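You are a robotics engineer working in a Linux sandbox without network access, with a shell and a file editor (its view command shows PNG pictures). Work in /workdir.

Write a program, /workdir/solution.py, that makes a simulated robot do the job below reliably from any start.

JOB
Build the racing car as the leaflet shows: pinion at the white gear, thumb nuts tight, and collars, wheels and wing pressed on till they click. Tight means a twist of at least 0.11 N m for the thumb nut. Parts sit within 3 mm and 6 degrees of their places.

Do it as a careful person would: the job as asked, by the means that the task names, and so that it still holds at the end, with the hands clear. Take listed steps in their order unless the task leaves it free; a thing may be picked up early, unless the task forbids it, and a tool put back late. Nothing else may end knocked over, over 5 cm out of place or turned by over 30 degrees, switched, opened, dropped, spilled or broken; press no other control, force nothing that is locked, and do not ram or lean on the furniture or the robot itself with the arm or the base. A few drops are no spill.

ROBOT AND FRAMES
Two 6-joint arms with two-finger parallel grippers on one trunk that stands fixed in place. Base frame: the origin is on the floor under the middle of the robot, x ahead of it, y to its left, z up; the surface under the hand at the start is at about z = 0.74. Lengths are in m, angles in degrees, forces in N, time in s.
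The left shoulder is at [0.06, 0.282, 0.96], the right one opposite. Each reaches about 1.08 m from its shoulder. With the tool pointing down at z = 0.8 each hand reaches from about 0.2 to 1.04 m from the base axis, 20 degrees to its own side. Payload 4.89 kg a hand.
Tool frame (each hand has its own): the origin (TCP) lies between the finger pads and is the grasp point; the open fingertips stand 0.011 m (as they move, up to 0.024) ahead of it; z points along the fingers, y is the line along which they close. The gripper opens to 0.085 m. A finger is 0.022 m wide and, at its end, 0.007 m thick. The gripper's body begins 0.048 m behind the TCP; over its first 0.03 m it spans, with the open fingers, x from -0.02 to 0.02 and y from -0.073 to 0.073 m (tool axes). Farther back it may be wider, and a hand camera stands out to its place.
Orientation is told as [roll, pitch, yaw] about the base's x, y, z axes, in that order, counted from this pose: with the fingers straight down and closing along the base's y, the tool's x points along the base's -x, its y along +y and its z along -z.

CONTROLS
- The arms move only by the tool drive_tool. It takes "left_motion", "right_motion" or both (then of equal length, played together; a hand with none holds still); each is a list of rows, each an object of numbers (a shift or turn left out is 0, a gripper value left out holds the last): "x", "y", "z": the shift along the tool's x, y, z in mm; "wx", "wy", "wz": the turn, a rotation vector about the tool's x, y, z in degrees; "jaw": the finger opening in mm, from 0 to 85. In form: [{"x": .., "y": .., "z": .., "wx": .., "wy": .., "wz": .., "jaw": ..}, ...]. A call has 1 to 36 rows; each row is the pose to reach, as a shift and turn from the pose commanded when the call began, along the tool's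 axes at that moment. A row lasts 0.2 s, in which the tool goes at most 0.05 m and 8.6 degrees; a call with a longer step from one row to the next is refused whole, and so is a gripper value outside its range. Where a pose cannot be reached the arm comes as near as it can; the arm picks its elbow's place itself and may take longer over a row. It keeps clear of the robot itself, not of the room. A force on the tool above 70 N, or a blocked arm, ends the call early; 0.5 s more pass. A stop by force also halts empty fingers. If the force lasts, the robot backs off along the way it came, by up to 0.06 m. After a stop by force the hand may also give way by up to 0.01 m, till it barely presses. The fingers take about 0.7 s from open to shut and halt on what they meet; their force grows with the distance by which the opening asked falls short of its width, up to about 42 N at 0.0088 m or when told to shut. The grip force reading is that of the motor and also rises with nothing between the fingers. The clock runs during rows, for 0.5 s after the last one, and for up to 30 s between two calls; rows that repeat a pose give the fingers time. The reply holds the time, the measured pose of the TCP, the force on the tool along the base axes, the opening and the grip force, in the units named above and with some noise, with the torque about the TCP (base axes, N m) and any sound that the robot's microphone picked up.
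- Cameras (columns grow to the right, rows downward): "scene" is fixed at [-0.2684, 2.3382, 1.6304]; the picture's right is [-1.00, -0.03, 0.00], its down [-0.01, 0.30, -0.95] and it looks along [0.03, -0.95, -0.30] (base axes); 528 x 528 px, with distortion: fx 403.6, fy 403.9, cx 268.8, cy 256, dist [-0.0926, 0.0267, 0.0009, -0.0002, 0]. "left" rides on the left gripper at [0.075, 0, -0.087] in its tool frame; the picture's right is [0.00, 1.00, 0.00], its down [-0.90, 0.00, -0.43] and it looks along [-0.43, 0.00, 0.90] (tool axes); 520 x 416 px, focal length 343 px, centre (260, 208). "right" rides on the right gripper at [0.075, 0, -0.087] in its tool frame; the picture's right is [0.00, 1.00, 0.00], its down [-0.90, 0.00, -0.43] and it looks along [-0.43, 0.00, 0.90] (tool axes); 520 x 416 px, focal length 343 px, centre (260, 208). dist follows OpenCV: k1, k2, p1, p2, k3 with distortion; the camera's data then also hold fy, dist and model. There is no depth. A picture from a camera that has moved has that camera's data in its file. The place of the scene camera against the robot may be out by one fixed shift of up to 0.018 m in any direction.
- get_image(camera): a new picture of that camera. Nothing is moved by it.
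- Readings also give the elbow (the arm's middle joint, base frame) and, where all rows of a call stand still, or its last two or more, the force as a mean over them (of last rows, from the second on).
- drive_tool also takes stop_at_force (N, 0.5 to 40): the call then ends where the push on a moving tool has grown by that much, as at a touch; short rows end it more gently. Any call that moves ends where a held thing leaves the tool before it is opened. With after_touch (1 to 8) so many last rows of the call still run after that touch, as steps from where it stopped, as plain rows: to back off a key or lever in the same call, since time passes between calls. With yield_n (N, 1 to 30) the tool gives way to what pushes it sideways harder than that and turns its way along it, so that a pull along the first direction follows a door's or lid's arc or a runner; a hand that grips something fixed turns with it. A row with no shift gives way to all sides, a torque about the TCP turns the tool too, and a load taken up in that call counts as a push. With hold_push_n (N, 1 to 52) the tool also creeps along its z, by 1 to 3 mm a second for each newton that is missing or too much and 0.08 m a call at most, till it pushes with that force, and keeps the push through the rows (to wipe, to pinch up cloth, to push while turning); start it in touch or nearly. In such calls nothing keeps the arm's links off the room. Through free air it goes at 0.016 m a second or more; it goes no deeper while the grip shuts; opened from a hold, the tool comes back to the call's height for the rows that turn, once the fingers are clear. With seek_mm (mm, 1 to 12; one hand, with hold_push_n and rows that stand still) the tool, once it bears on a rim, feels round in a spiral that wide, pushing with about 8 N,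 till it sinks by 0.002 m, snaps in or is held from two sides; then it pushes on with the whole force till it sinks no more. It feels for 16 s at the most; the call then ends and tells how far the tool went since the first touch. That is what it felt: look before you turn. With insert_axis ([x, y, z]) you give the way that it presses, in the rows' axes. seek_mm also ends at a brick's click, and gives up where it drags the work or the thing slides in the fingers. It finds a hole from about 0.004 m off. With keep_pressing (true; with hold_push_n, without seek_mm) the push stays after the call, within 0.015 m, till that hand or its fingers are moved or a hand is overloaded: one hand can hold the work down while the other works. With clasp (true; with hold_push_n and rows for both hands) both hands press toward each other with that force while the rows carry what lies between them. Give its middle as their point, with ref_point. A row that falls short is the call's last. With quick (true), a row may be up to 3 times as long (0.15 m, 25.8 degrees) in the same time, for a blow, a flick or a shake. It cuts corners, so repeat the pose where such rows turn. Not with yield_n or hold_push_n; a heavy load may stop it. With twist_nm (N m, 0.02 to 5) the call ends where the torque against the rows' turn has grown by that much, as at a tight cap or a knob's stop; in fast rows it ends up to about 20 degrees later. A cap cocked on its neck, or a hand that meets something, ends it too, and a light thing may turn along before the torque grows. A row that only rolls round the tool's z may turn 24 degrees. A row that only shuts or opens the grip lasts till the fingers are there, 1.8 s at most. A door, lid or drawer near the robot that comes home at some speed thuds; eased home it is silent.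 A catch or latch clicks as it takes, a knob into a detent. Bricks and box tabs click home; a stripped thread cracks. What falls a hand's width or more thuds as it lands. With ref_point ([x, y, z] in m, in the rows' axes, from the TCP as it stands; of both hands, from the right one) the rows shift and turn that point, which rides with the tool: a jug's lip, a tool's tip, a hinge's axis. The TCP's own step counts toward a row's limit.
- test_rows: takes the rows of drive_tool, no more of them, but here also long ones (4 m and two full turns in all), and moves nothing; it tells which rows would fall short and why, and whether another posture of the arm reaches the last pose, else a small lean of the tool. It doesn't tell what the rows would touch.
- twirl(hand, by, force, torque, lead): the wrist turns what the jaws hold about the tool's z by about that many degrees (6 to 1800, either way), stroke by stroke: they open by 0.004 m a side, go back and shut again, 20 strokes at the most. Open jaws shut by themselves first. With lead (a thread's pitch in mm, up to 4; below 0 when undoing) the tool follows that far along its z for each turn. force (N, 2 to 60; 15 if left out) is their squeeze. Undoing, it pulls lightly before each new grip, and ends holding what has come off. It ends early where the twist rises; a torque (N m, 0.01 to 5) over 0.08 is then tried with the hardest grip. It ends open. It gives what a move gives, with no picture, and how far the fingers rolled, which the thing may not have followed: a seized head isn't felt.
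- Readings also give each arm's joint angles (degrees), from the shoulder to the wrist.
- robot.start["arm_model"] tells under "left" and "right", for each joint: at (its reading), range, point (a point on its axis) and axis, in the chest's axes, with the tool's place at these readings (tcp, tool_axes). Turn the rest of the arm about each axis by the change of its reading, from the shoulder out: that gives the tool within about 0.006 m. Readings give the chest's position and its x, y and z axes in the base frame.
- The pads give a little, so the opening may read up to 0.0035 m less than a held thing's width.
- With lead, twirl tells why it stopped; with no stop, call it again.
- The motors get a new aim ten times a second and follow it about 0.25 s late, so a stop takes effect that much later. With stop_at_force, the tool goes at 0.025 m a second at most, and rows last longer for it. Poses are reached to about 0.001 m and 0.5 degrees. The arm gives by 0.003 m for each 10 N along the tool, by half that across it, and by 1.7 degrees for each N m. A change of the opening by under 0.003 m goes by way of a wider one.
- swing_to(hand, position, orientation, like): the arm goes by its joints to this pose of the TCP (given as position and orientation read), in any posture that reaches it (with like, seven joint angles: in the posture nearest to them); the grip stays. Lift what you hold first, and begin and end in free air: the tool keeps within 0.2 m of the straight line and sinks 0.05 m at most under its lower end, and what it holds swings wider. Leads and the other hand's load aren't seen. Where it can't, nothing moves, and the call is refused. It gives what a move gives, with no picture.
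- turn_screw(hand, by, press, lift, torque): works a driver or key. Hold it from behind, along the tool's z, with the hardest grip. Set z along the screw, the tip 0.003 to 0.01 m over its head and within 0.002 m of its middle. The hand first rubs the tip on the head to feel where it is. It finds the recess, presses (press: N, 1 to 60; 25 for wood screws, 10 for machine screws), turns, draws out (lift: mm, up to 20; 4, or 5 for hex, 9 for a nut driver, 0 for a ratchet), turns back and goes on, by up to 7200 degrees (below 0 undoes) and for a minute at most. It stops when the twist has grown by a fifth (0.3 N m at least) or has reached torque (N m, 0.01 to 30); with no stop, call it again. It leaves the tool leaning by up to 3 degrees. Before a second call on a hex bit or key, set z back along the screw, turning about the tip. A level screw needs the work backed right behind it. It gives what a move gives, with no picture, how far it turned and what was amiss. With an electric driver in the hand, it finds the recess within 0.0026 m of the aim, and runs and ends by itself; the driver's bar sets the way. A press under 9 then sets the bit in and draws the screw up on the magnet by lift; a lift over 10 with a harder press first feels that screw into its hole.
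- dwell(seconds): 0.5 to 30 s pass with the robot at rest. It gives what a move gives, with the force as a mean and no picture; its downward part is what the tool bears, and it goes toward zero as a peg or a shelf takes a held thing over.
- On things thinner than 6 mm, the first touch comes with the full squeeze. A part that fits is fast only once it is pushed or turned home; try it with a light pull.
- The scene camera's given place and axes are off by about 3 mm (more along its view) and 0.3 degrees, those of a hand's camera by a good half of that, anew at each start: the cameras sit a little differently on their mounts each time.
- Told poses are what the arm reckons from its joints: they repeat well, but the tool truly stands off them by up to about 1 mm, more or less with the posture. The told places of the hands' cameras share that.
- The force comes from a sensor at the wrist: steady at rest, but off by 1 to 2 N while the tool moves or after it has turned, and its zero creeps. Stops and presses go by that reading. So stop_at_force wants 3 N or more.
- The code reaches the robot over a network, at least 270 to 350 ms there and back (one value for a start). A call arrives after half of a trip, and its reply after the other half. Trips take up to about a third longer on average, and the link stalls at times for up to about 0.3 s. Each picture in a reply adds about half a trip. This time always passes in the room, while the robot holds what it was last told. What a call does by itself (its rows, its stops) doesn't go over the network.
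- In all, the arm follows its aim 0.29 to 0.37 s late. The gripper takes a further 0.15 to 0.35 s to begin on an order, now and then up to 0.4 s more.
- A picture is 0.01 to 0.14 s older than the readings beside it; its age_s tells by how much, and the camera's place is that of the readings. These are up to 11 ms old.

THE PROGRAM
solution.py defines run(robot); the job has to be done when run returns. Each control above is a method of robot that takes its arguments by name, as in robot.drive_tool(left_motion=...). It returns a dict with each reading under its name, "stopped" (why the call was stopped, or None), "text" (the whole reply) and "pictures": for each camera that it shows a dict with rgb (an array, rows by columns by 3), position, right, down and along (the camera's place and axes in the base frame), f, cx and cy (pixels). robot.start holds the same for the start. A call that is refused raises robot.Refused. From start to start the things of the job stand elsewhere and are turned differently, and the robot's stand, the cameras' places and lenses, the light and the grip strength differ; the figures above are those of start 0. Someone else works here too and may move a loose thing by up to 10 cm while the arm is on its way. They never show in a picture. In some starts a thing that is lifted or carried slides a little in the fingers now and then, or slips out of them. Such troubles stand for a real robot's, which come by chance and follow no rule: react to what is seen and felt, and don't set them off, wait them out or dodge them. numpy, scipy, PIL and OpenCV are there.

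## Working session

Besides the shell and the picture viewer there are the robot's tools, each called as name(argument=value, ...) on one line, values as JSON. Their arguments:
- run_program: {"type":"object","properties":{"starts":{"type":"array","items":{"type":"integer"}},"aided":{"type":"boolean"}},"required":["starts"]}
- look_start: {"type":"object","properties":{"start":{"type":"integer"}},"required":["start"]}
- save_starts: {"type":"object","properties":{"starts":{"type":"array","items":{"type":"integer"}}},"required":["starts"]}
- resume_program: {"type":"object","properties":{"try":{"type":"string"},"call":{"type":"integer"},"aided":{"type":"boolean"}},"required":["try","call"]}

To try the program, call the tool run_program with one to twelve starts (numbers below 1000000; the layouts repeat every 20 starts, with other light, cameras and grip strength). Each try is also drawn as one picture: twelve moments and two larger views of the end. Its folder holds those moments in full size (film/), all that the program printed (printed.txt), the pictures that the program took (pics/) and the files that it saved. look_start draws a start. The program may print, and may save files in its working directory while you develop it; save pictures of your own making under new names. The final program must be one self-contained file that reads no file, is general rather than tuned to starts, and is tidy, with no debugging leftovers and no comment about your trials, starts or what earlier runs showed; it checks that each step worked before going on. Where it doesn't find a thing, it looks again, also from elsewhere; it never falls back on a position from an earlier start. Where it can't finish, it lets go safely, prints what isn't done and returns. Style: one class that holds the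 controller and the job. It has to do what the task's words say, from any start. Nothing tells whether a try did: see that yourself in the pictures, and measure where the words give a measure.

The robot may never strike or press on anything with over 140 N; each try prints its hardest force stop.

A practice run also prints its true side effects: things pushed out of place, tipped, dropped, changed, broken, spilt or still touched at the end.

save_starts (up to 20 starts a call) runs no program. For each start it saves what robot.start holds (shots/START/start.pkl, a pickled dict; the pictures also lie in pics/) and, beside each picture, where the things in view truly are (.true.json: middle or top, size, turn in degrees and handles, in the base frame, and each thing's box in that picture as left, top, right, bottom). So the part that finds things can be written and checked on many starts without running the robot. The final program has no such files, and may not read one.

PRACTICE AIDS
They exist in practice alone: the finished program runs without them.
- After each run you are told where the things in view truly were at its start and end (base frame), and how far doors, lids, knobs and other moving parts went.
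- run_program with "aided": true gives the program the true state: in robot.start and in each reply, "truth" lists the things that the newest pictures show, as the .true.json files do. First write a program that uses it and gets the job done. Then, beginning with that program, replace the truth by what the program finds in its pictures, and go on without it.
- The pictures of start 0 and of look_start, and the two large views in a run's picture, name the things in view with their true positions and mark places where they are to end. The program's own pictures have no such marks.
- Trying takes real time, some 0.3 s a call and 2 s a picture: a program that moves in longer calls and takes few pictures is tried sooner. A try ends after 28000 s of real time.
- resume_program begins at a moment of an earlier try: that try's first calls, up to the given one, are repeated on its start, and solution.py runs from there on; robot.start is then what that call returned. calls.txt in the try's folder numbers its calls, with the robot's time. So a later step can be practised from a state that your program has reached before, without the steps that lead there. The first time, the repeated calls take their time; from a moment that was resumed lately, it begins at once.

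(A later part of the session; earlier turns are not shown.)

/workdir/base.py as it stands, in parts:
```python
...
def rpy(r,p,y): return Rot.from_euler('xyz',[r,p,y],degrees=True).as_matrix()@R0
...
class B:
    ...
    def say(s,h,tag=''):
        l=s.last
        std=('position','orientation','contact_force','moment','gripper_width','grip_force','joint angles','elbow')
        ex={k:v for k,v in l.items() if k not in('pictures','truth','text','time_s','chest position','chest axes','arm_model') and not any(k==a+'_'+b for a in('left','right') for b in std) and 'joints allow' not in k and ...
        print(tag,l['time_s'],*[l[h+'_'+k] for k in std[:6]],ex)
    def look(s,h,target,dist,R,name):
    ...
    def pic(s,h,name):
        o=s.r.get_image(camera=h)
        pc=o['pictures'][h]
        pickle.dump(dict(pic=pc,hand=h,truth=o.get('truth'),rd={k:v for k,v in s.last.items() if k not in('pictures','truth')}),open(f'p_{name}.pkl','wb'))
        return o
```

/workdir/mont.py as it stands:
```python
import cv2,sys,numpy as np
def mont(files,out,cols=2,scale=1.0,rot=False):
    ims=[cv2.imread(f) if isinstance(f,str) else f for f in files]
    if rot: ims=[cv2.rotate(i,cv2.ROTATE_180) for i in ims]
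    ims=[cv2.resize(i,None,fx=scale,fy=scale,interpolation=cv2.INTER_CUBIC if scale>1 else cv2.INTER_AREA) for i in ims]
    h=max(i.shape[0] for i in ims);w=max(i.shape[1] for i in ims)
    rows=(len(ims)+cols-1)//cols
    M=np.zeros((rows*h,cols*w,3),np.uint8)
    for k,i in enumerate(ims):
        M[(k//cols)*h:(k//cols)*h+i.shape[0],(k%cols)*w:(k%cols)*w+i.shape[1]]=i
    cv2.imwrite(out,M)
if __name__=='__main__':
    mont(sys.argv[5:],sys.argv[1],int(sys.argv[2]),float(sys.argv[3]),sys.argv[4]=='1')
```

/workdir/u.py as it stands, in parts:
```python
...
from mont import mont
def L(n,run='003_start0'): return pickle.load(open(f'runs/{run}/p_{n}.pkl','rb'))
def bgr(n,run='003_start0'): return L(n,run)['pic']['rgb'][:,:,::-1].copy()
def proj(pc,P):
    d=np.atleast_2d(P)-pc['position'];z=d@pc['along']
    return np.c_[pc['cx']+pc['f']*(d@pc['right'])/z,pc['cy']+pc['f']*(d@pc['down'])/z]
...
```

View /workdir/v/a.png

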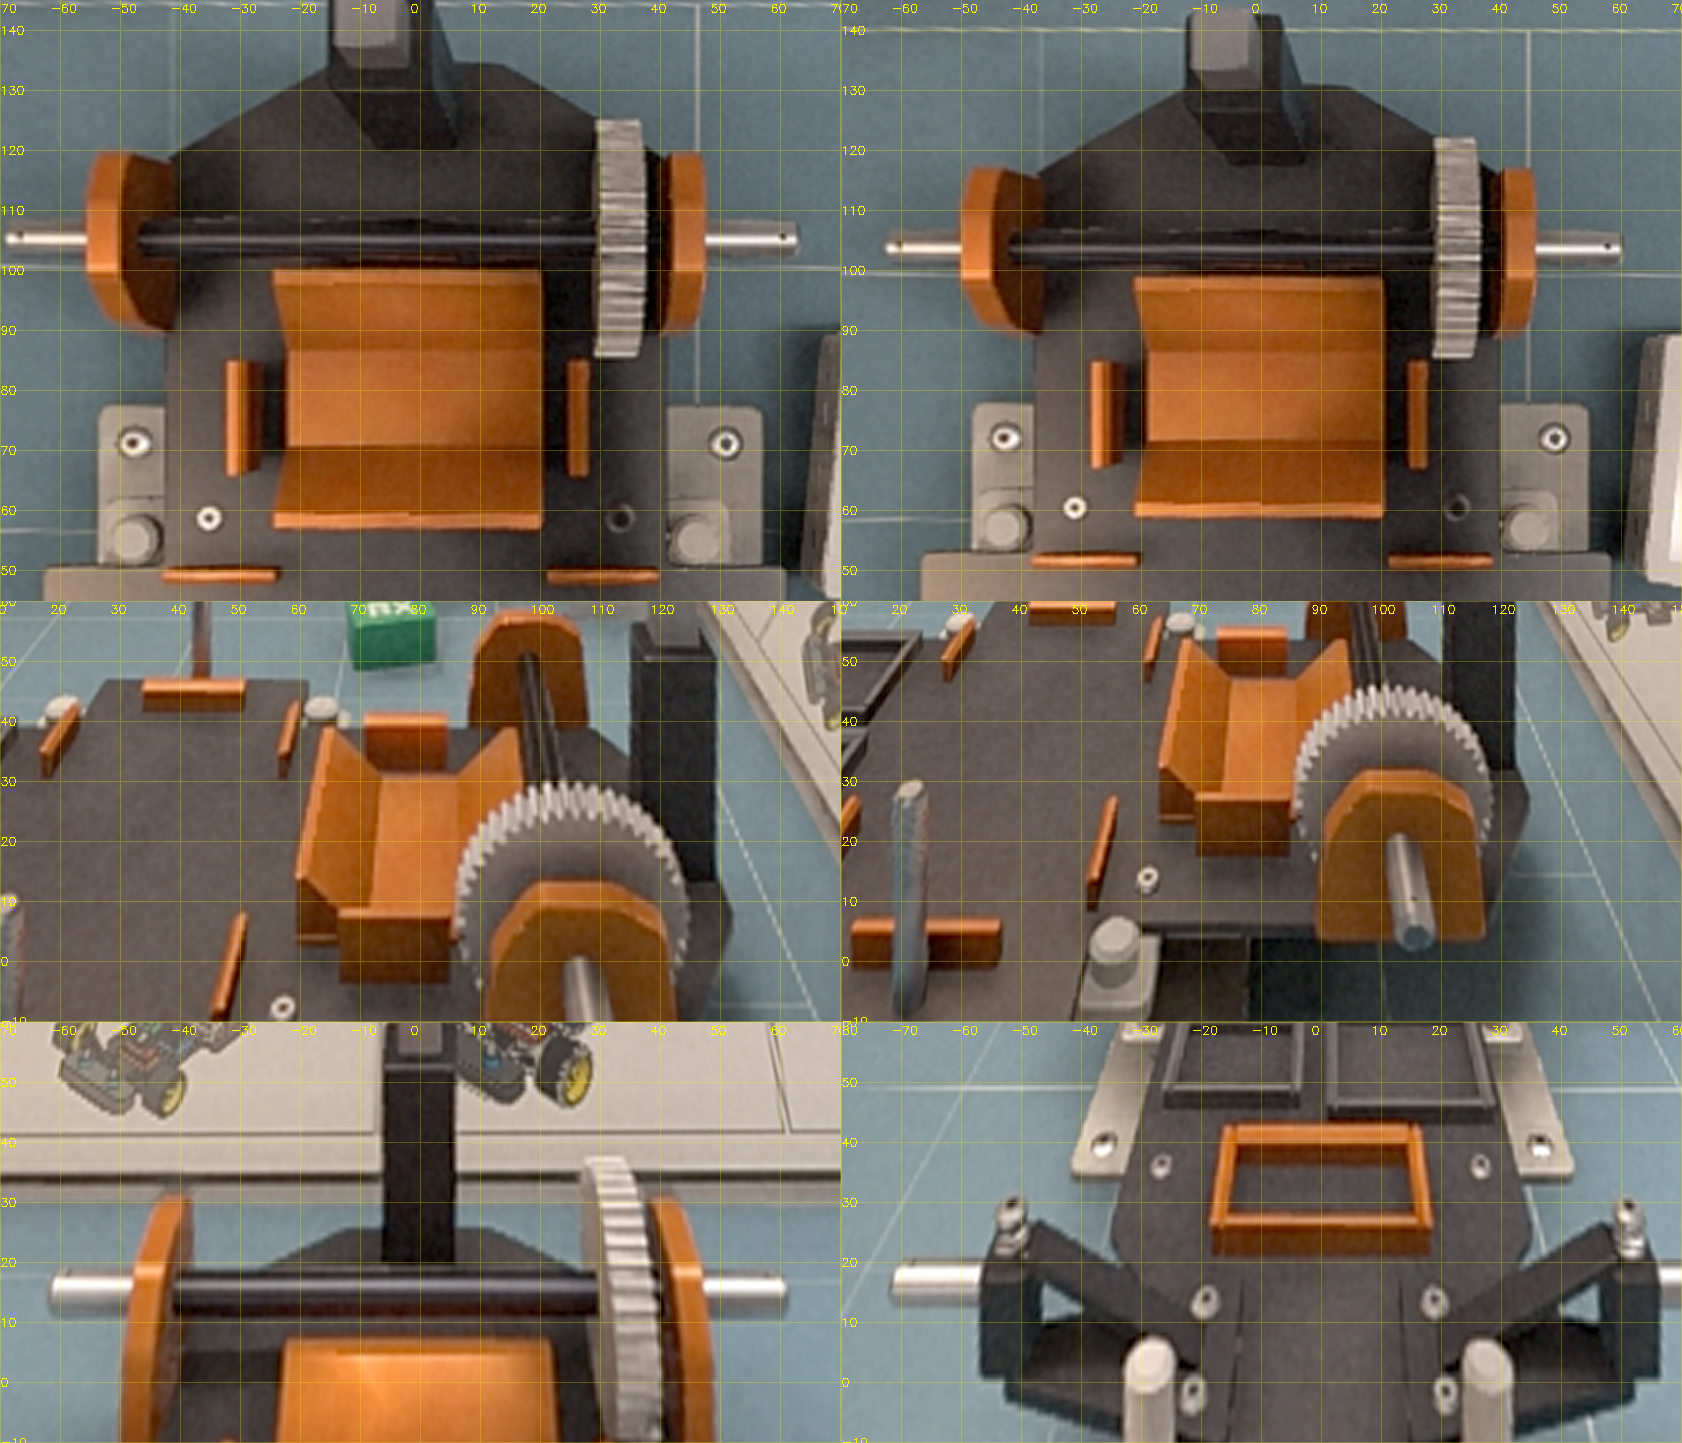

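```bash
cd /workdir; mkdir -p src; cat > src/a_geo.py <<'E'
"""Builds the 1:12 racing car of the leaflet with two arms and their hand cameras.

Lengths are in mm and angles in degrees.  A pose is a 4 x 4 matrix.  The car's frame has
its origin on top of the chassis plate, x towards the white gear, y to the rear, z up.
"""
import itertools

import cv2
import numpy as np
from scipy.spatial import ConvexHull
from scipy.spatial.transform import Rotation

HANDS = ("left", "right")
EX, EY, EZ = np.eye(3)


# ---------------------------------------------------------------- poses

def shift(x=0.0, y=0.0, z=0.0):
    pose = np.eye(4)
    pose[:3, 3] = x, y, z
    return pose


def turn(x=0.0, y=0.0, z=0.0):
    """The turn by the rotation vector (x, y, z)."""
    pose = np.eye(4)
    pose[:3, :3] = cv2.Rodrigues(np.radians([x, y, z]))[0]
    return pose


def inverse(pose):
    out = np.eye(4)
    out[:3, :3] = pose[:3, :3].T
    out[:3, 3] = -pose[:3, 3] @ pose[:3, :3]
    return out


def apply(pose, points):
    return points @ pose[:3, :3].T + pose[:3, 3]


def rotation_vector(pose):
    return Rotation.from_matrix(pose[:3, :3]).as_rotvec(degrees=True)


def gap(a, b):
    """Distance and angle between two poses."""
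    cosine = (np.sum(a[:3, :3] * b[:3, :3]) - 1) / 2
    return np.linalg.norm(a[:3, 3] - b[:3, 3]), np.degrees(np.arccos(np.clip(cosine, -1, 1)))


def between(a, b, step, swing):
    """Evenly spaced poses after a, up to and including b."""
    length, angle = gap(a, b)
    count = int(np.ceil(max(length / step, angle / swing, 1)))
    move = inverse(a) @ b
    vector = rotation_vector(move)
    return [a @ shift(*(move[:3, 3] * k / count)) @ turn(*(vector * k / count))
            for k in range(1, count + 1)]


def heading(vector):
    return np.degrees(np.arctan2(vector[1], vector[0]))


# ---------------------------------------------------------------- solid models

def box(xs, ys, zs, colour):
    return np.array(list(itertools.product(xs, ys, zs)), float), colour


def prism(outline, axis, ends, colour):
    """A convex outline in the two other axes, drawn out along one axis."""
    return np.vstack([np.insert(np.array(outline, float), axis, end, 1) for end in ends]), colour


def lathe(centre, axis, profile, colour):
    """A convex body of revolution; the profile lists (place along the axis, radius)."""
    sides = 32 if max(radius for _, radius in profile) > 5 else 16
    angles = np.arange(sides) * 2 * np.pi / sides
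    circle = np.c_[np.cos(angles), np.sin(angles)] * (1 + 1.6 / sides ** 2)
    return np.vstack([np.insert(centre + radius * circle, axis, at, 1)
                      for at, radius in profile]), colour


def rod(centre, radius, axis, ends, colour):
    return lathe(centre, axis, [(end, radius) for end in ends], colour)


def rounded(half_x, half_y, radius):
    return [((half_x - radius + radius * np.cos(a)) * sx, (half_y - radius + radius * np.sin(a)) * sy)
            for a in np.linspace(0, np.pi / 2, 5) for sx in (-1, 1) for sy in (-1, 1)]


def mirrored(*solids, axis=0):
    flip = 1 - 2 * np.eye(3)[axis]
    return [(points * side, colour) for points, colour in solids for side in (1, flip)]


class Shape:
    """A union of coloured convex solids, with samples of its edges and of its skin."""

    def __init__(self, *solids, spacing=2.0):
        self.solids = solids
        self.corners = np.vstack([points for points, _ in solids])
        hulls = [ConvexHull(points) for points, _ in solids]
        planes = [np.unique(hull.equations.round(5), axis=0) for hull in hulls]
        self.planes = np.vstack(planes).astype(np.float32)
        self.first_plane = np.cumsum([0] + [len(p) for p in planes[:-1]])
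        self.colours = np.array([colour for _, colour in solids])
        self.sample_edges(hulls, spacing)
        self.sample_skin(hulls, spacing * 1.5)

    def sample_edges(self, hulls, spacing):
        rows = []
        for index, hull in enumerate(hulls):
            for face, corner in itertools.product(range(len(hull.simplices)), range(3)):
                other = hull.neighbors[face, corner]
                normals = hull.equations[[face, other], :3]
                if other < face or normals[0] @ normals[1] > 0.9999:
                    continue
                a, b = hull.points[np.delete(hull.simplices[face], corner)]
                length = np.linalg.norm(b - a)
                count = max(1, int(length / spacing))
                rows += [np.r_[a + (b - a) * (k + 0.5) / count, (b - a) / length, normals.ravel(), index]
                         for k in range(count)]
        rows = np.array(rows)
        alike = self.colours[rows[:, 12].astype(int), None] == self.colours
        across = 0.2 * (rows[:, 6:9] - rows[:, 9:12])
        flush = np.minimum(self.depths(rows[:, :3] + across), self.depths(rows[:, :3] - across)) < -0.02
        rows = rows[~(flush & alike).any(1)]
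        self.edge, self.edge_along, self.side_a, self.side_b = np.split(rows[:, :12], 4, axis=1)
        self.edge_solid = rows[:, 12].astype(int)
        self.edge_sharp = np.sum(self.side_a * self.side_b, 1) < 0.6

    def sample_skin(self, hulls, spacing):
        faces = np.vstack([hull.points[hull.simplices] for hull in hulls])
        normals = np.vstack([hull.equations[:, :3] for hull in hulls])
        owner = np.repeat(np.arange(len(hulls)), [len(hull.simplices) for hull in hulls])
        sides = faces[:, 1:] - faces[:, :1]
        area = np.cumsum(np.linalg.norm(np.cross(sides[:, 0], sides[:, 1]), axis=1) / 2)
        chosen = np.searchsorted(area, np.arange(0.5, area[-1] / spacing ** 2) * spacing ** 2)
        mix = np.arange(len(chosen))[:, None] * [0.7549, 0.5698] % 1
        mix = np.where(mix.sum(1, keepdims=True) > 1, 1 - mix, mix)
        points = faces[chosen, 0] + np.einsum("nk,nkd->nd", mix, sides[chosen])
        outside = self.distance(points + 0.03 * normals[chosen]) > 0
        self.skin, self.skin_normal = points[outside], normals[chosen][outside]
        self.skin_colour = self.colours[owner[chosen][outside]]

    def depths(self, points):
        """For each point and solid, how far the point lies outside the solid's faces."""
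        heights = points.astype(np.float32) @ self.planes[:, :3].T + self.planes[:, 3]
        return np.maximum.reduceat(heights, self.first_plane, axis=1)

    def distance(self, points):
        return self.depths(points).min(1)

    def hides(self, points, eye, grow=-0.04):
        """Which points the shape, grown by so much, hides from the eye."""
        near = points.astype(np.float32) @ self.planes[:, :3].T + (self.planes[:, 3] - grow)
        far = self.planes[:, :3] @ eye.astype(np.float32) + (self.planes[:, 3] - grow)
        slope = near - far
        cut = near / np.where(np.abs(slope) < 1e-6, np.float32(1e-6), slope)
        enter = np.maximum.reduceat(np.where(slope > -1e-6, cut, 0), self.first_plane, axis=1)
        leave = np.minimum.reduceat(np.where(slope > -1e-6, 1, cut), self.first_plane, axis=1)
        return (np.maximum(enter, 0) < np.minimum(leave, 1)).any(1)

    def edges_seen(self, eye):
        """Indices of the edge samples that show from the eye, and which of them are outline."""
        sight = eye - self.edge
        front_a, front_b = (np.sum(sight * side, 1) > 0 for side in (self.side_a, self.side_b))
        outline = front_a != front_b
        index = np.flatnonzero(outline | (front_a & self.edge_sharp))
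        index = index[~self.hides(self.edge[index], eye)]
        return index, outline[index]

    def skin_seen(self, eye):
        sight = eye - self.skin
        facing = np.sum(sight * self.skin_normal, 1) > 0.25 * np.linalg.norm(sight, axis=1)
        index = np.flatnonzero(facing)
        return index[~self.hides(self.skin[index], eye)]


E
cat > ba.py <<'E'
exec(open('src/a_geo.py').read())
import pickle,glob
from mont import mont
class V:
    def __init__(s,d):
        pc=d['pic'];s.rgb=pc['rgb'];s.f=pc['f'];s.c=np.array([pc['cx'],pc['cy']])-.5
        T=np.eye(4);T[:3,:3]=Rotation.from_matrix(np.c_[pc['right'],pc['down'],pc['along']]).as_matrix();T[:3,3]=pc['position']*1000
        s.pose=T;s.pose0=T.copy();s.img=cv2.GaussianBlur(s.rgb.astype(np.float32),(0,0),.6);s.d=d
        s.mask=np.zeros(s.rgb.shape[:2],np.uint8)
        for sg in(0,1):
            pts=np.array([[0,345],[50,315],[110,250],[145,250],[150,310],[105,416],[0,416]])
            if sg: pts[:,0]=519-pts[:,0]
            cv2.fillPoly(s.mask,[pts],1)
    def proj(s,P):
        q=apply(inverse(s.pose),P);return q[:,:2]/q[:,2:]*s.f+s.c,q
def match(v,sh,T,reach,grow=-.04):
    idx,out=sh.edges_seen(apply(inverse(T),v.pose[:3,3]))
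    P=apply(T,sh.edge[idx]);uv,q=v.proj(P);uv2,_=v.proj(apply(T,sh.edge[idx]+sh.edge_along[idx]*.1))
    ok=(q[:,2]>20)&(uv>4).all(1)&(uv<[515,411]).all(1)
    ok[ok]=v.mask[uv[ok,1].astype(int),uv[ok,0].astype(int)]==0
    idx,P,uv,q,t=idx[ok],P[ok],uv[ok],q[ok],(uv2-uv)[ok]
    t/=np.linalg.norm(t,axis=1,keepdims=True)+1e-9;n=np.c_[-t[:,1],t[:,0]]
    offs=np.arange(-reach-1,reach+1.01,.5)
    pr=0
    for k in(-1,0,1):
        m=(uv[:,None]+k*t[:,None]+offs[:,None]*n[:,None]).astype(np.float32)
        pr=pr+cv2.remap(v.img,m[...,0],m[...,1],cv2.INTER_CUBIC,borderMode=cv2.BORDER_REPLICATE)/3
    g=np.linalg.norm(pr[:,2:]-pr[:,:-2],axis=2)
    a,b,c=g[:,:-2],g[:,1:-1],g[:,2:]
    o=offs[2:-2]+.25*(a-c)/np.minimum(a-2*b+c,-1e-3)
    sc=np.where((b>a)&(b>=c),b**2/(b**2+15**2)*np.sqrt(b)*np.exp(-.5*(np.clip(o,-20,20)/(reach*.7))**2),0)
    k=sc.argmax(1);r=np.arange(len(k));bb=b[r,k]
    w=(sc[r,k]>0)*bb**2/(bb**2+12**2)
    gq=np.c_[n,-(n*q[:,:2]).sum(1)/q[:,2]]*v.f/q[:,2:]
    return idx,P,uv,n,np.where(w>0,o[r,k],0),w,gq@v.pose[:3,:3].T
def draw(v,sh,T,sc=3,reach=2,pad=12,g=1.3):
    idx,P,uv,n,o,w,G=match(v,sh,T,reach)
    lo=np.maximum(uv.min(0).astype(int)-pad,0);hi=uv.max(0).astype(int)+pad
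    im=cv2.resize(v.rgb[lo[1]:hi[1],lo[0]:hi[0],::-1],None,fx=sc,fy=sc,interpolation=cv2.INTER_CUBIC)
    im=(255*(im/255.)**(1/g)).astype(np.uint8)
    for p,oo,ww in zip((uv-lo+.5)*sc-.5,o,w):
        cv2.circle(im,tuple((p*16).astype(int)),16,(0,255,0) if abs(oo)<.6 and ww>.3 else (0,0,255) if ww>.3 else (255,255,0),-1,cv2.LINE_AA,4)
    return im
def bundle(build,par,views,T,pose_sd,view_sd=(.5,.05),mount=None,its=(5,4,3,2,2,2,1.5,1.5),par_sd=3,mount_sd=(2,.2)):
    """build(par)->solids. Solves parameters, object pose, one mount error, small per-view errors."""
    names=list(par);x=np.array([par[k] for k in names],float);x0=x.copy();nv=len(views)
    cam=np.zeros((nv,6));m0=np.zeros(6) if mount is None else np.array(mount,float);mt=m0.copy();ob=np.zeros(6)
    from types import SimpleNamespace as NS
    bl=lambda x:build(NS(**dict(zip(names,x))))
    for reach in its:
        sol=bl(x);sh=Shape(*sol,spacing=1.5)
        D=np.zeros((len(sh.edge),3,len(x)))
        dd=[[b[0]-a[0] for a,b in zip(sol,bl(x+.01*e))] for e in np.eye(len(x))]
        for si,(pts,_) in enumerate(sol):
            for e in np.flatnonzero(sh.edge_solid==si) if len(x) else []:
                d=pts-sh.edge[e];al=d@sh.edge_along[e];on=np.flatnonzero(np.linalg.norm(d-al[:,None]*sh.edge_along[e],axis=1)<1e-3)
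                a,b=on[al[on].argmin()],on[al[on].argmax()];f=-al[a]/(al[b]-al[a])
                D[e]=np.array([(k[si][a]*(1-f)+k[si][b]*f)*100 for k in dd]).T
        To=T@shift(*ob[:3])@turn(*ob[3:])
        N=len(x)+12+6*nv
        sd=np.r_[np.full(len(x),par_sd),pose_sd,np.repeat(mount_sd,3),np.tile(np.repeat(view_sd,3),nv)]+1e-5
        H=np.diag(1/sd**2);gv=-np.r_[x-x0,ob,mt-m0,cam.ravel()]/sd**2;res=[]
        for i,v in enumerate(views):
            c=mt+cam[i];v.pose=v.pose0@shift(*c[:3])@turn(*c[3:])
            idx,P,uv,n,o,w,G=match(v,sh,To,reach)
            w=w/(1+(o/(reach*.3))**2)**2/1.0
            J=np.zeros((len(o),N));Go=G@To[:3,:3]
            J[:,:len(x)]=np.einsum('nd,ndk->nk',Go,D[idx])
            J[:,len(x):len(x)+6]=np.c_[Go,np.cross(sh.edge[idx],Go)*np.pi/180]
            Gc=G@v.pose[:3,:3];Jc=-np.c_[Gc,np.cross(apply(inverse(v.pose),P),Gc)*np.pi/180]
            J[:,len(x)+6:len(x)+12]=Jc;J[:,len(x)+12+6*i:len(x)+18+6*i]=Jc
            H+=J.T@(J*w[:,None]);gv+=J.T@(w*o);res.append(np.sqrt((w*o*o).sum()/w.sum()))
        d=np.linalg.solve(H,gv)
        x+=d[:len(x)];ob+=d[len(x):len(x)+6];mt+=d[len(x)+6:len(x)+12];cam+=d[len(x)+12:].reshape(nv,6)
    C=np.sqrt(np.diag(np.linalg.inv(H)))
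    for i,v in enumerate(views): c=mt+cam[i];v.pose=v.pose0@shift(*c[:3])@turn(*c[3:])
    print(', '.join(f'{k}={a:.2f}'+(f'(±{s:.1f})' if s>.25 else '') for k,a,s in zip(names,x,C)))
    print('obj',ob.round(2),'mount',mt.round(2),C[len(x)+6:len(x)+12].round(2),'rms',np.mean(res).round(2))
    return Shape(*bl(x),spacing=1.5),T@shift(*ob[:3])@turn(*ob[3:]),mt,cam
def LV(n,run='003_start0'): return V(pickle.load(open(f'runs/{run}/p_{n}.pkl','rb')))
E
cat > fit_ch.py <<'E'
from ba import *
def frame(cx,cy,hx,hy,t,h,c):
    return [box((cx+s*hx,cx+s*(hx+t)),(cy-hy-t,cy+hy+t),(0,h),c) for s in(-1,1)]+[box((cx-hx-t,cx+hx+t),(cy+s*hy,cy+s*(hy+t)),(0,h),c) for s in(-1,1)]
def build(p):
    sym=lambda o:[(s*x,y) for x,y in o for s in(-1,1)]
    S=[prism(sym([(30,p.y80),(p.w42,p.y66),(p.w42,p.y120),(p.w14,136)]),2,(-p.th,0),0),box((-p.w30,p.w30),(-136,-70),(-p.th,0),0),box((-62,62),(p.by0,p.by1),(-p.th,0),0)]
    S+=frame(0,p.sy,p.shx,p.shy,p.st,p.sh,1)+frame(p.rx,p.ry,p.rhx,p.rhy,p.rt,p.rh,2)+frame(p.ex,p.ey,p.ehx,p.ehy,p.rt,p.rh,2)
    S+=mirrored(box((p.bx,p.bx+p.bt),(p.by-p.bl,p.by+p.bl),(0,p.bh),1),box((p.tx0,p.tx1),(p.by+p.bhy,p.by+p.bhy+p.bt2),(0,p.bh),1),box((p.tx0,p.tx1),(p.by-p.bhy,p.by-p.bhy-p.bt2),(0,p.bh),1),
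       rod((p.studx,p.study),p.studr,2,(0,p.studh),3),lathe((p.px,p.py),2,[(0,p.pr),(p.ph-1,p.pr),(p.ph,p.pr-.8)],4),
       rod((p.fy,p.fz),p.ar,0,(p.kx1,p.fx),3),rod((p.ay,p.az),p.ar2,0,(p.cx1,p.ax),3),box((p.kx0,p.kx1),(p.fy-p.kw,p.fy+p.kw),(p.kz0,p.kz1),5),
       prism([(p.ay+s*a,b) for s in(-1,1) for a,b in((p.cw,0),(p.cw,p.cz1),(p.cw2,p.cz2),(p.cw3,p.cz3))],0,(p.cx0,p.cx1),1),
       box((p.mx0,p.mx1),(p.my0,p.my1),(0,p.mh),1))
    S+=[prism([(p.my+s*p.v0,0),(p.my+s*p.v0,p.vz0),(p.my+s*p.v1,p.vz1),(p.my+s*p.v2,p.vz1),(p.my+s*p.v2,0)],0,(-p.vx,p.vx),1) for s in(-1,1)]+[box((-p.vx,p.vx),(p.my-9,p.my+9),(0,p.vz0),1)]
    S+=[rod((p.ay,p.az),p.ar3,0,(-41,41),5),rod((p.ay,p.az),p.gr,0,(p.gx0,p.gx1),4),box((-p.wx,p.wx),(p.wy-p.wd,p.wy+p.wd),(0,p.wh),5),box((-p.gx,p.gx),(p.gy-p.gd,p.gy+p.gd),(p.wh,p.gh),3)]
    return S
par=dict(y80=-80,w42=42,y66=-66,y120=120,w14=14,th=2.5,w30=30,by0=-.5,by1=51,sy=-60,shx=18.6,shy=8.6,st=2.4,sh=6,rx=-21,ry=-25,rhx=13.6,rhy=10.6,rt=2.4,rh=4,ex=20.5,ey=-25,ehx=16.6,ehy=14.6,
 bx=47.3,bt=3,by=25.5,bl=12,bh=6,tx0=22,tx1=40,bhy=24.2,bt2=2,studx=55.5,study=25.5,studr=2.5,studh=32,px=22,py=-122,pr=3,ph=36,fy=-91,fz=16,ar=3,ar2=3,ar3=3,kx1=57,fx=71,ay=105,az=16,cx1=46,ax=61,kx0=47,kw=5,kz0=3,kz1=22,
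 cw=14,cz1=18,cw2=10,cz2=24,cw3=4,cz3=26,cx0=41,mx0=25,mx1=28,my0=67,my1=85,mh=11,my=79,v0=7.5,vz0=1.5,v1=18,v2=20,vz1=11,vx=21,gr=18,gx0=29,gx1=36,wx=6,wy=128,wd=6,wh=44,gx=4,gy=128,gd=4,gh=52.5)
names=[f.split('p_',1)[1][:-4] for f in sorted(glob.glob('runs/003_start0/p_c_*.pkl'))]
views=[LV(n) for n in names]
sh,T,mt,cam=bundle(build,par,views,shift(726,-40,767.5)@turn(z=-90),[1,1,1,.1,.1,.2],its=(5,5,4,4,3,3,2,2,2,1.5,1.5))
for n,c,v in zip(names,cam,views): print(n,(v.pose[:3,:3]@c[:3]).round(2),(v.pose[:3,:3]@c[3:]).round(2))
mont([draw(views[names.index(n)],sh,T,2.4) for n in('c_top1','c_sideR1','c_obl0','c_sideL2')],'v/a.png',2,1,True)
E
time python3 fit_ch.py
```

```text
y80=-79.56, w42=41.94, y66=-65.53, y120=120.02, w14=13.98, th=2.09, w30=29.98, by0=0.20, by1=52.03, sy=-59.60, shx=19.62, shy=9.10, st=1.53, sh=6.53, rx=-20.75, ry=-23.62, rhx=14.14, rhy=11.17, rt=1.37, rh=2.79, ex=20.78, ey=-23.62, ehx=17.23, ehy=15.22, bx=47.03, bt=3.52, by=26.19, bl=11.72, bh=5.32, tx0=22.15, tx1=39.94, bhy=24.17, bt2=1.74, studx=55.03, study=26.13, studr=2.40, studh=32.77, px=22.06, py=-122.10, pr=3.06, ph=37.64, fy=-91.02, fz=14.65, ar=2.25, ar2=1.85, ar3=2.67, kx1=55.04, fx=70.70, ay=105.07, az=15.35, cx1=44.84, ax=60.05, kx0=48.06, kw=4.78, kz0=1.65(±0.4), kz1=21.71, cw=13.68, cz1=12.40(±0.7), cw2=11.15, cz2=21.87(±0.3), cw3=5.11(±0.4), cz3=25.44, cx0=40.18, mx0=25.47, mx1=28.46, my0=68.35, my1=86.08, mh=10.47, my=80.28, v0=7.12(±0.3), vz0=2.10, v1=19.70, v2=20.16, vz1=12.25, vx=21.03, gr=17.79, gx0=29.33, gx1=35.69, wx=6.71, wy=128.22, wd=6.49, wh=41.96, gx=3.93, gy=128.32, gd=3.98, gh=52.21
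obj [ 0.05 -0.77  0.72 -0.03  0.03 -0.02] mount [ 0.19 -0.24 -0.89  0.1  -0.12 -0.08] [0.17 0.25 0.31 0.03 0.04 0.04] rms 0.23
c_back [-0.35  0.07 -0.03] [-0.    0.01 -0.02]
c_obl0 [-0.03 -0.09 -0.34] [ 0.01 -0.   -0.01]
c_obl1 [ 0.52 -0.05 -0.15] [-0.01  0.04 -0.02]
c_obl2 [-0.14  0.08  0.25] [ 0.   -0.02 -0.01]
c_sideL0 [-0.03  0.16  0.05] [-0.01 -0.01 -0.  ]
c_sideL1 [-0.09  0.04  0.12] [0.02 0.02 0.02]
c_sideL2 [0.23 0.16 0.04] [ 0.   -0.01  0.02]
c_sideR0 [-0.13  0.05  0.21] [ 0.01 -0.01  0.02]
c_sideR1 [-0.21 -0.12 -0.24] [0.   0.02 0.02]
c_sideR2 [ 0.07 -0.19 -0.37] [-0.01  0.   -0.01]
c_top [ 0.08 -0.17  0.38] [-0.   -0.01  0.  ]
c_top0 [-0.24  0.    0.07] [-0.   -0.02  0.02]
c_top1 [ 0.29  0.04 -0.65] [ 0.   -0.02 -0.01]
c_topR0 [ 0.26 -0.    0.02] [-0.01 -0.01  0.02]
c_topR1 [ 0.04 -0.02  0.22] [-0.03 -0.    0.02]
c_topR2 [-0.07  0.06  0.23] [-0.   -0.01 -0.03]
real	0m29.091s
user	0m34.174s
sys	0m0.524s
```

View /workdir/v/a.png

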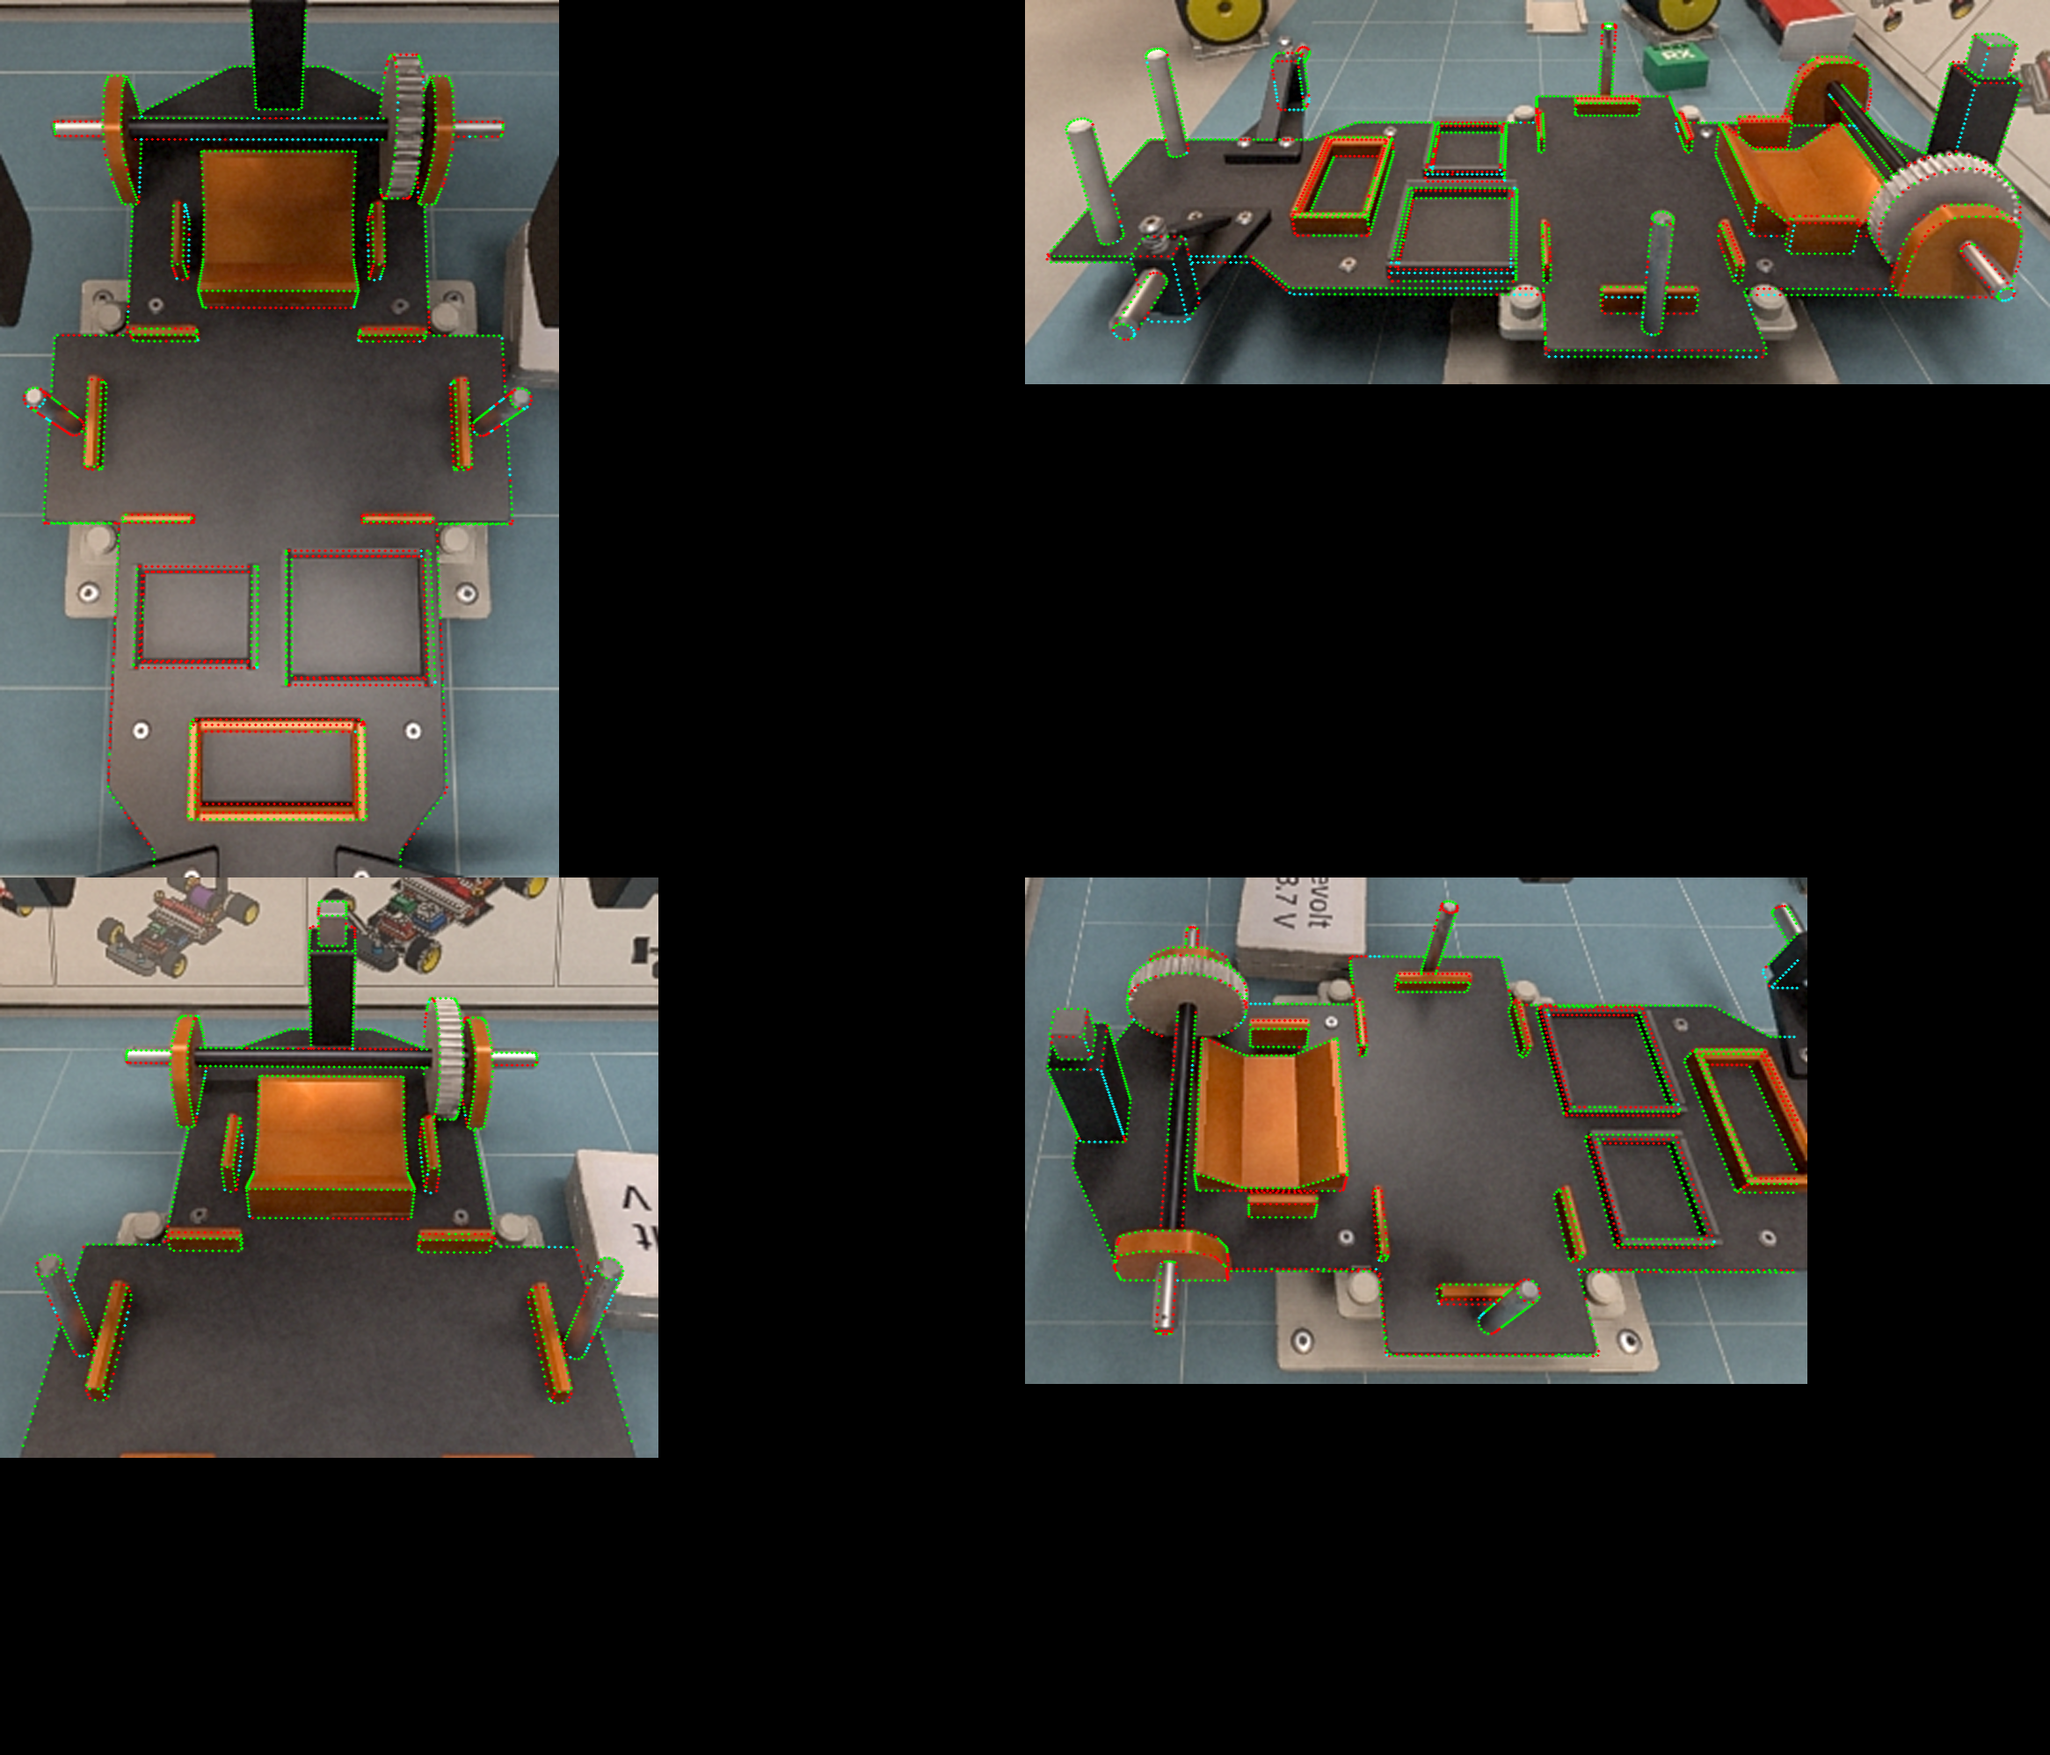

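```bash
cd /workdir; cat > fit_p.py <<'E'
from ba import *
import json
TR={t['name']:t for t in json.load(open('shots/0/pics/000_left.true.json'))['things'][:12]}
def wheel(p): return [lathe((0,p.z),0,[(-p.h,p.r-p.c2),(-p.h+p.c,p.r),(p.h-p.c,p.r),(p.h,p.r-p.c2)],0),rod((0,p.z),p.rr,0,(-p.h-.1,p.h+.1),1)]
M={
'motor':('electric motor',lambda p:[rod((0,17.5),p.r,0,(-p.h,-p.a),0),rod((0,17.5),p.r,0,(p.b,p.h),0),rod((0,17.5),p.r2,0,(-p.a,p.b),1),rod((0,17.5),p.pr,0,(p.p0,p.p1),2)],dict(r=17.5,r2=17.3,h=24,a=17,b=17,pr=6.5,p0=29,p1=35),shift(-6)),
'servo':('steering servo',lambda p:[box((-p.x,p.x),(-p.y,p.y),(0,p.z0),0),box((-p.x,p.x),(-p.y,p.y),(p.z0,p.z1),1),box((-p.x,p.x),(-p.y,p.y),(p.z1,p.z2),0),prism(np.array(rounded(p.hw,p.hl,3.5))+[p.hx,p.hy],2,(p.h0,p.h1),2)],dict(x=18,y=8,z0=6,z1=20,z2=26,hw=4,hl=8.5,hx=10,hy=-5,h0=28,h1=31),shift(0,3)),
'receiver':('radio receiver',lambda p:[prism(rounded(p.x,p.y,1.5),2,(0,p.z),0)]+[box((k*p.d-p.w,k*p.d+p.w),(p.y0,p.y1),(p.z-1,p.z+.1),1) for k in(-1.5,-.5,.5,1.5)],dict(x=13,y=10,z=15,d=4.6,w=1.7,y0=5,y1=8.4),shift()),
'controller':('speed controller',lambda p:[prism(rounded(p.x,p.y,1.5),2,(0,p.z),0),prism(rounded(p.a,p.b,2),2,(p.z,p.z2),1)],dict(x=16,y=14,z=13,a=12.5,b=12.5,z2=21),shift()),
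'battery':('flat battery',lambda p:[prism(rounded(p.x,p.y,2.5),2,(0,p.z),0)],dict(x=46.5,y=23.5,z=18),shift()),
'brace':('battery brace',lambda p:[prism(rounded(p.x,p.y,p.r),2,(0,p.z),0),prism(rounded(p.a,p.b,2.5),2,(p.z,p.z2),0),*mirrored(rod((p.hx,0),p.hr,2,(1,p.z+.1),1))],dict(x=64,y=8,r=5,z=5,a=22,b=6.5,z2=12,hx=55,hr=3.3),shift()),
'bumper':('foam bumper',lambda p:[prism(rounded(p.x,p.y,p.r),2,(0,p.z),0),*mirrored(rod((p.hx,p.hy),p.hr,2,(1,p.z+.1),1))],dict(x=48,y=14,r=8,z=16,hx=22,hy=0,hr=3.5),shift()),
'wing':('rear wing',lambda p:[*mirrored(prism([(-p.y,0),(p.y,0),(p.y,p.e2),(p.y-4,p.e2),(-p.y,p.e1)],0,(p.x0,p.x1),0)),prism([(p.a0,p.z0),(p.a0,p.z0-2),(p.a1,p.z1-2),(p.a1,p.z1)],0,(-p.x0,p.x0),1),prism([(p.a2,p.z2),(p.a2,p.z2-2),(p.a1,p.z1-2),(p.a1,p.z1)],0,(-p.x0,p.x0),1)],dict(y=18,e1=19,e2=27,x0=54.5,x1=57,a0=-16,a1=2,a2=16,z0=15,z1=18,z2=24),shift()),
'nut':('thumb nut',lambda p:[rod((0,0),p.r,2,(0,p.z),0),rod((0,0),p.hr,2,(1,p.z+.1),1)],dict(r=8.2,z=10,hr=2.6),shift()),
'collar':('post collar',lambda p:[rod((0,0),p.r,2,(0,p.z),0),rod((0,0),p.hr,2,(1,p.z+.1),1)],dict(r=7,z=9,hr=3.6),shift()),
'narrow':('narrow foam wheel',wheel,dict(z=25,h=13,r=22,c=2,c2=2,rr=17),turn(z=-90)),
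'wide':('wide foam wheel',wheel,dict(z=25,h=19,r=22,c=2,c2=2,rr=17),turn(z=-90)),
}
ims=[]
for k,(n,b,par,off) in M.items():
    t=TR[n];vs=[LV(k+str(i)) for i in range(3)];print(k)
    T=shift(t['centre'][0]*1000,t['centre'][1]*1000,740)@turn(z=t['yaw'])@off
    sh,T,mt,cam=bundle(b,par,vs,T,[2,2,.5,0,0,2],its=(7,6,5,4,3,3,2,2,2,1.5),mount_sd=(1,.1),view_sd=(.3,.03))
    ims+=[cv2.resize(i,None,fx=min(330/i.shape[1],300/i.shape[0]),fy=min(330/i.shape[1],300/i.shape[0]),interpolation=cv2.INTER_AREA) for i in [draw(v,sh,T,3,pad=5) for v in vs[1:]]]
mont(ims,'v/a.png',6,1,True)
E
python3 fit_p.py
cat base.py > solution.py; cat >> solution.py <<'E'
def run(robot):
    b=B(robot)
    b.move('left',[.42,.1,.86],rpy(0,0,0))
    b.move('right',[.42,-.25,.95],rpy(0,-60,90))
    b.look('right',[.42,.1,.90],.26,rpy(0,-70,90),'g_side')
    for w in (85,70,55,40,25,12,0):
        b.move('left',jaw=w,hold=3); b.say('left'); b.pic('left',f'f{w}')
    b.pic('right','g_side0')
    b.look('right',[.42,.1,.99],.42,rpy(0,-70,90),'g_far')
    b.move('left',[.42,.1,.86],rpy(0,0,-90))
    b.pic('right','g_far2')
    b.look('right',[.42,.1,.88],.22,rpy(0,-70,90),'g0')
    for w in (20,40,60,85):
        b.move('left',jaw=w,hold=3); b.say('left'); b.pic('right',f'g{w}')
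    print(robot.test_rows(left_motion=[dict(y=900)]))
E
```

```text
motor
r=17.47, r2=17.47, h=23.83, a=17.32, b=17.16, pr=6.74, p0=28.41, p1=34.33
obj [ 0.81  0.93  0.24 -0.    0.   -0.06] mount [ 0.11 -0.27 -0.06 -0.   -0.   -0.01] [0.43 0.45 0.99 0.09 0.09 0.1 ] rms 0.19
servo
x=17.26, y=7.42, z0=0.04, z1=18.79, z2=25.40, hw=3.96, hl=9.02, hx=8.58, hy=-4.37, h0=30.10(±0.4), h1=30.20(±0.3)
obj [ 0.03 -0.33  0.12 -0.    0.   -0.45] mount [-0.23 -0.33 -0.11  0.03  0.01  0.01] [0.42 0.47 0.98 0.09 0.09 0.1 ] rms 0.22
receiver
x=12.65, y=9.60, z=14.24, d=4.93, w=1.87, y0=4.50, y1=8.21
obj [-0.09 -0.71  0.26  0.    0.    0.37] mount [-0.37 -0.37 -0.11  0.   -0.01  0.  ] [0.44 0.48 0.99 0.09 0.1  0.1 ] rms 0.21
controller
x=15.86, y=13.83, z=13.34(±0.3), a=12.46, b=12.45, z2=20.12
obj [ 0.43  0.3   0.24  0.   -0.   -0.37] mount [-0.26 -1.01 -0.21  0.03 -0.01 -0.01] [0.48 0.48 0.99 0.09 0.09 0.1 ] rms 0.21
battery
x=46.55(±0.3), y=23.54, z=17.60
obj [ 0.05  0.65  0.52 -0.   -0.   -0.22] mount [ 0.08 -0.77 -0.23  0.11 -0.04 -0.04] [0.45 0.45 0.98 0.08 0.09 0.09] rms 0.15
brace
x=63.92(±0.4), y=7.93, r=5.23(±0.3), z=4.67, a=21.76, b=6.80, z2=10.81, hx=55.02(±0.3), hr=2.97
obj [ 0.83 -0.1   0.33 -0.   -0.    0.47] mount [-0.04 -1.26 -0.22  0.06 -0.05 -0.05] [0.46 0.48 0.98 0.09 0.09 0.09] rms 0.18
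bumper
x=47.24(±0.3), y=13.74, r=7.69, z=14.44, hx=21.65, hy=-0.06, hr=3.44
obj [ 0.23  0.45  0.34  0.   -0.   -0.22] mount [-0.18 -0.41 -0.17  0.06 -0.01 -0.  ] [0.4  0.45 0.98 0.08 0.09 0.09] rms 0.15
wing
y=16.64, e1=19.83(±0.3), e2=25.26(±0.3), x0=54.19(±0.3), x1=56.07(±0.3), a0=-15.78, a1=-1.85(±1.1), a2=13.72, z0=14.71(±0.4), z1=22.82(±0.5), z2=24.29(±0.4)
obj [ 0.38  0.97 -0.01  0.   -0.    0.4 ] mount [-0.52 -0.37 -0.1   0.05  0.01  0.02] [0.39 0.44 0.97 0.08 0.08 0.09] rms 0.2
nut
r=8.05, z=10.08(±0.3), hr=2.55
obj [-0.28  0.72  0.29 -0.   -0.    0.01] mount [-0.1  -0.82 -0.14  0.03 -0.   -0.  ] [0.51 0.5  0.99 0.1  0.1  0.1 ] rms 0.17
collar
r=6.69, z=8.29(±0.3), hr=3.22
obj [-0.74  0.57  0.22 -0.    0.    0.03] mount [-0.38 -0.3  -0.07  0.01 -0.01 -0.  ] [0.45 0.48 0.99 0.1  0.1  0.1 ] rms 0.22
narrow
z=25.29(±0.9), h=12.59, r=21.42, c=1.34, c2=1.39, rr=17.28
obj [-0.09 -0.6   0.01  0.   -0.   -0.52] mount [-0.11  0.05 -0.01 -0.01 -0.01 -0.01] [0.43 0.59 0.99 0.09 0.09 0.1 ] rms 0.13
wide
z=25.85(±0.9), h=18.49, r=21.40, c=1.43, c2=1.42, rr=17.21
obj [-0.27 -1.33  0.02  0.   -0.    0.27] mount [-0.02  0.38  0.04 -0.01 -0.   -0.01] [0.43 0.58 0.99 0.09 0.09 0.1 ] rms 0.12
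```

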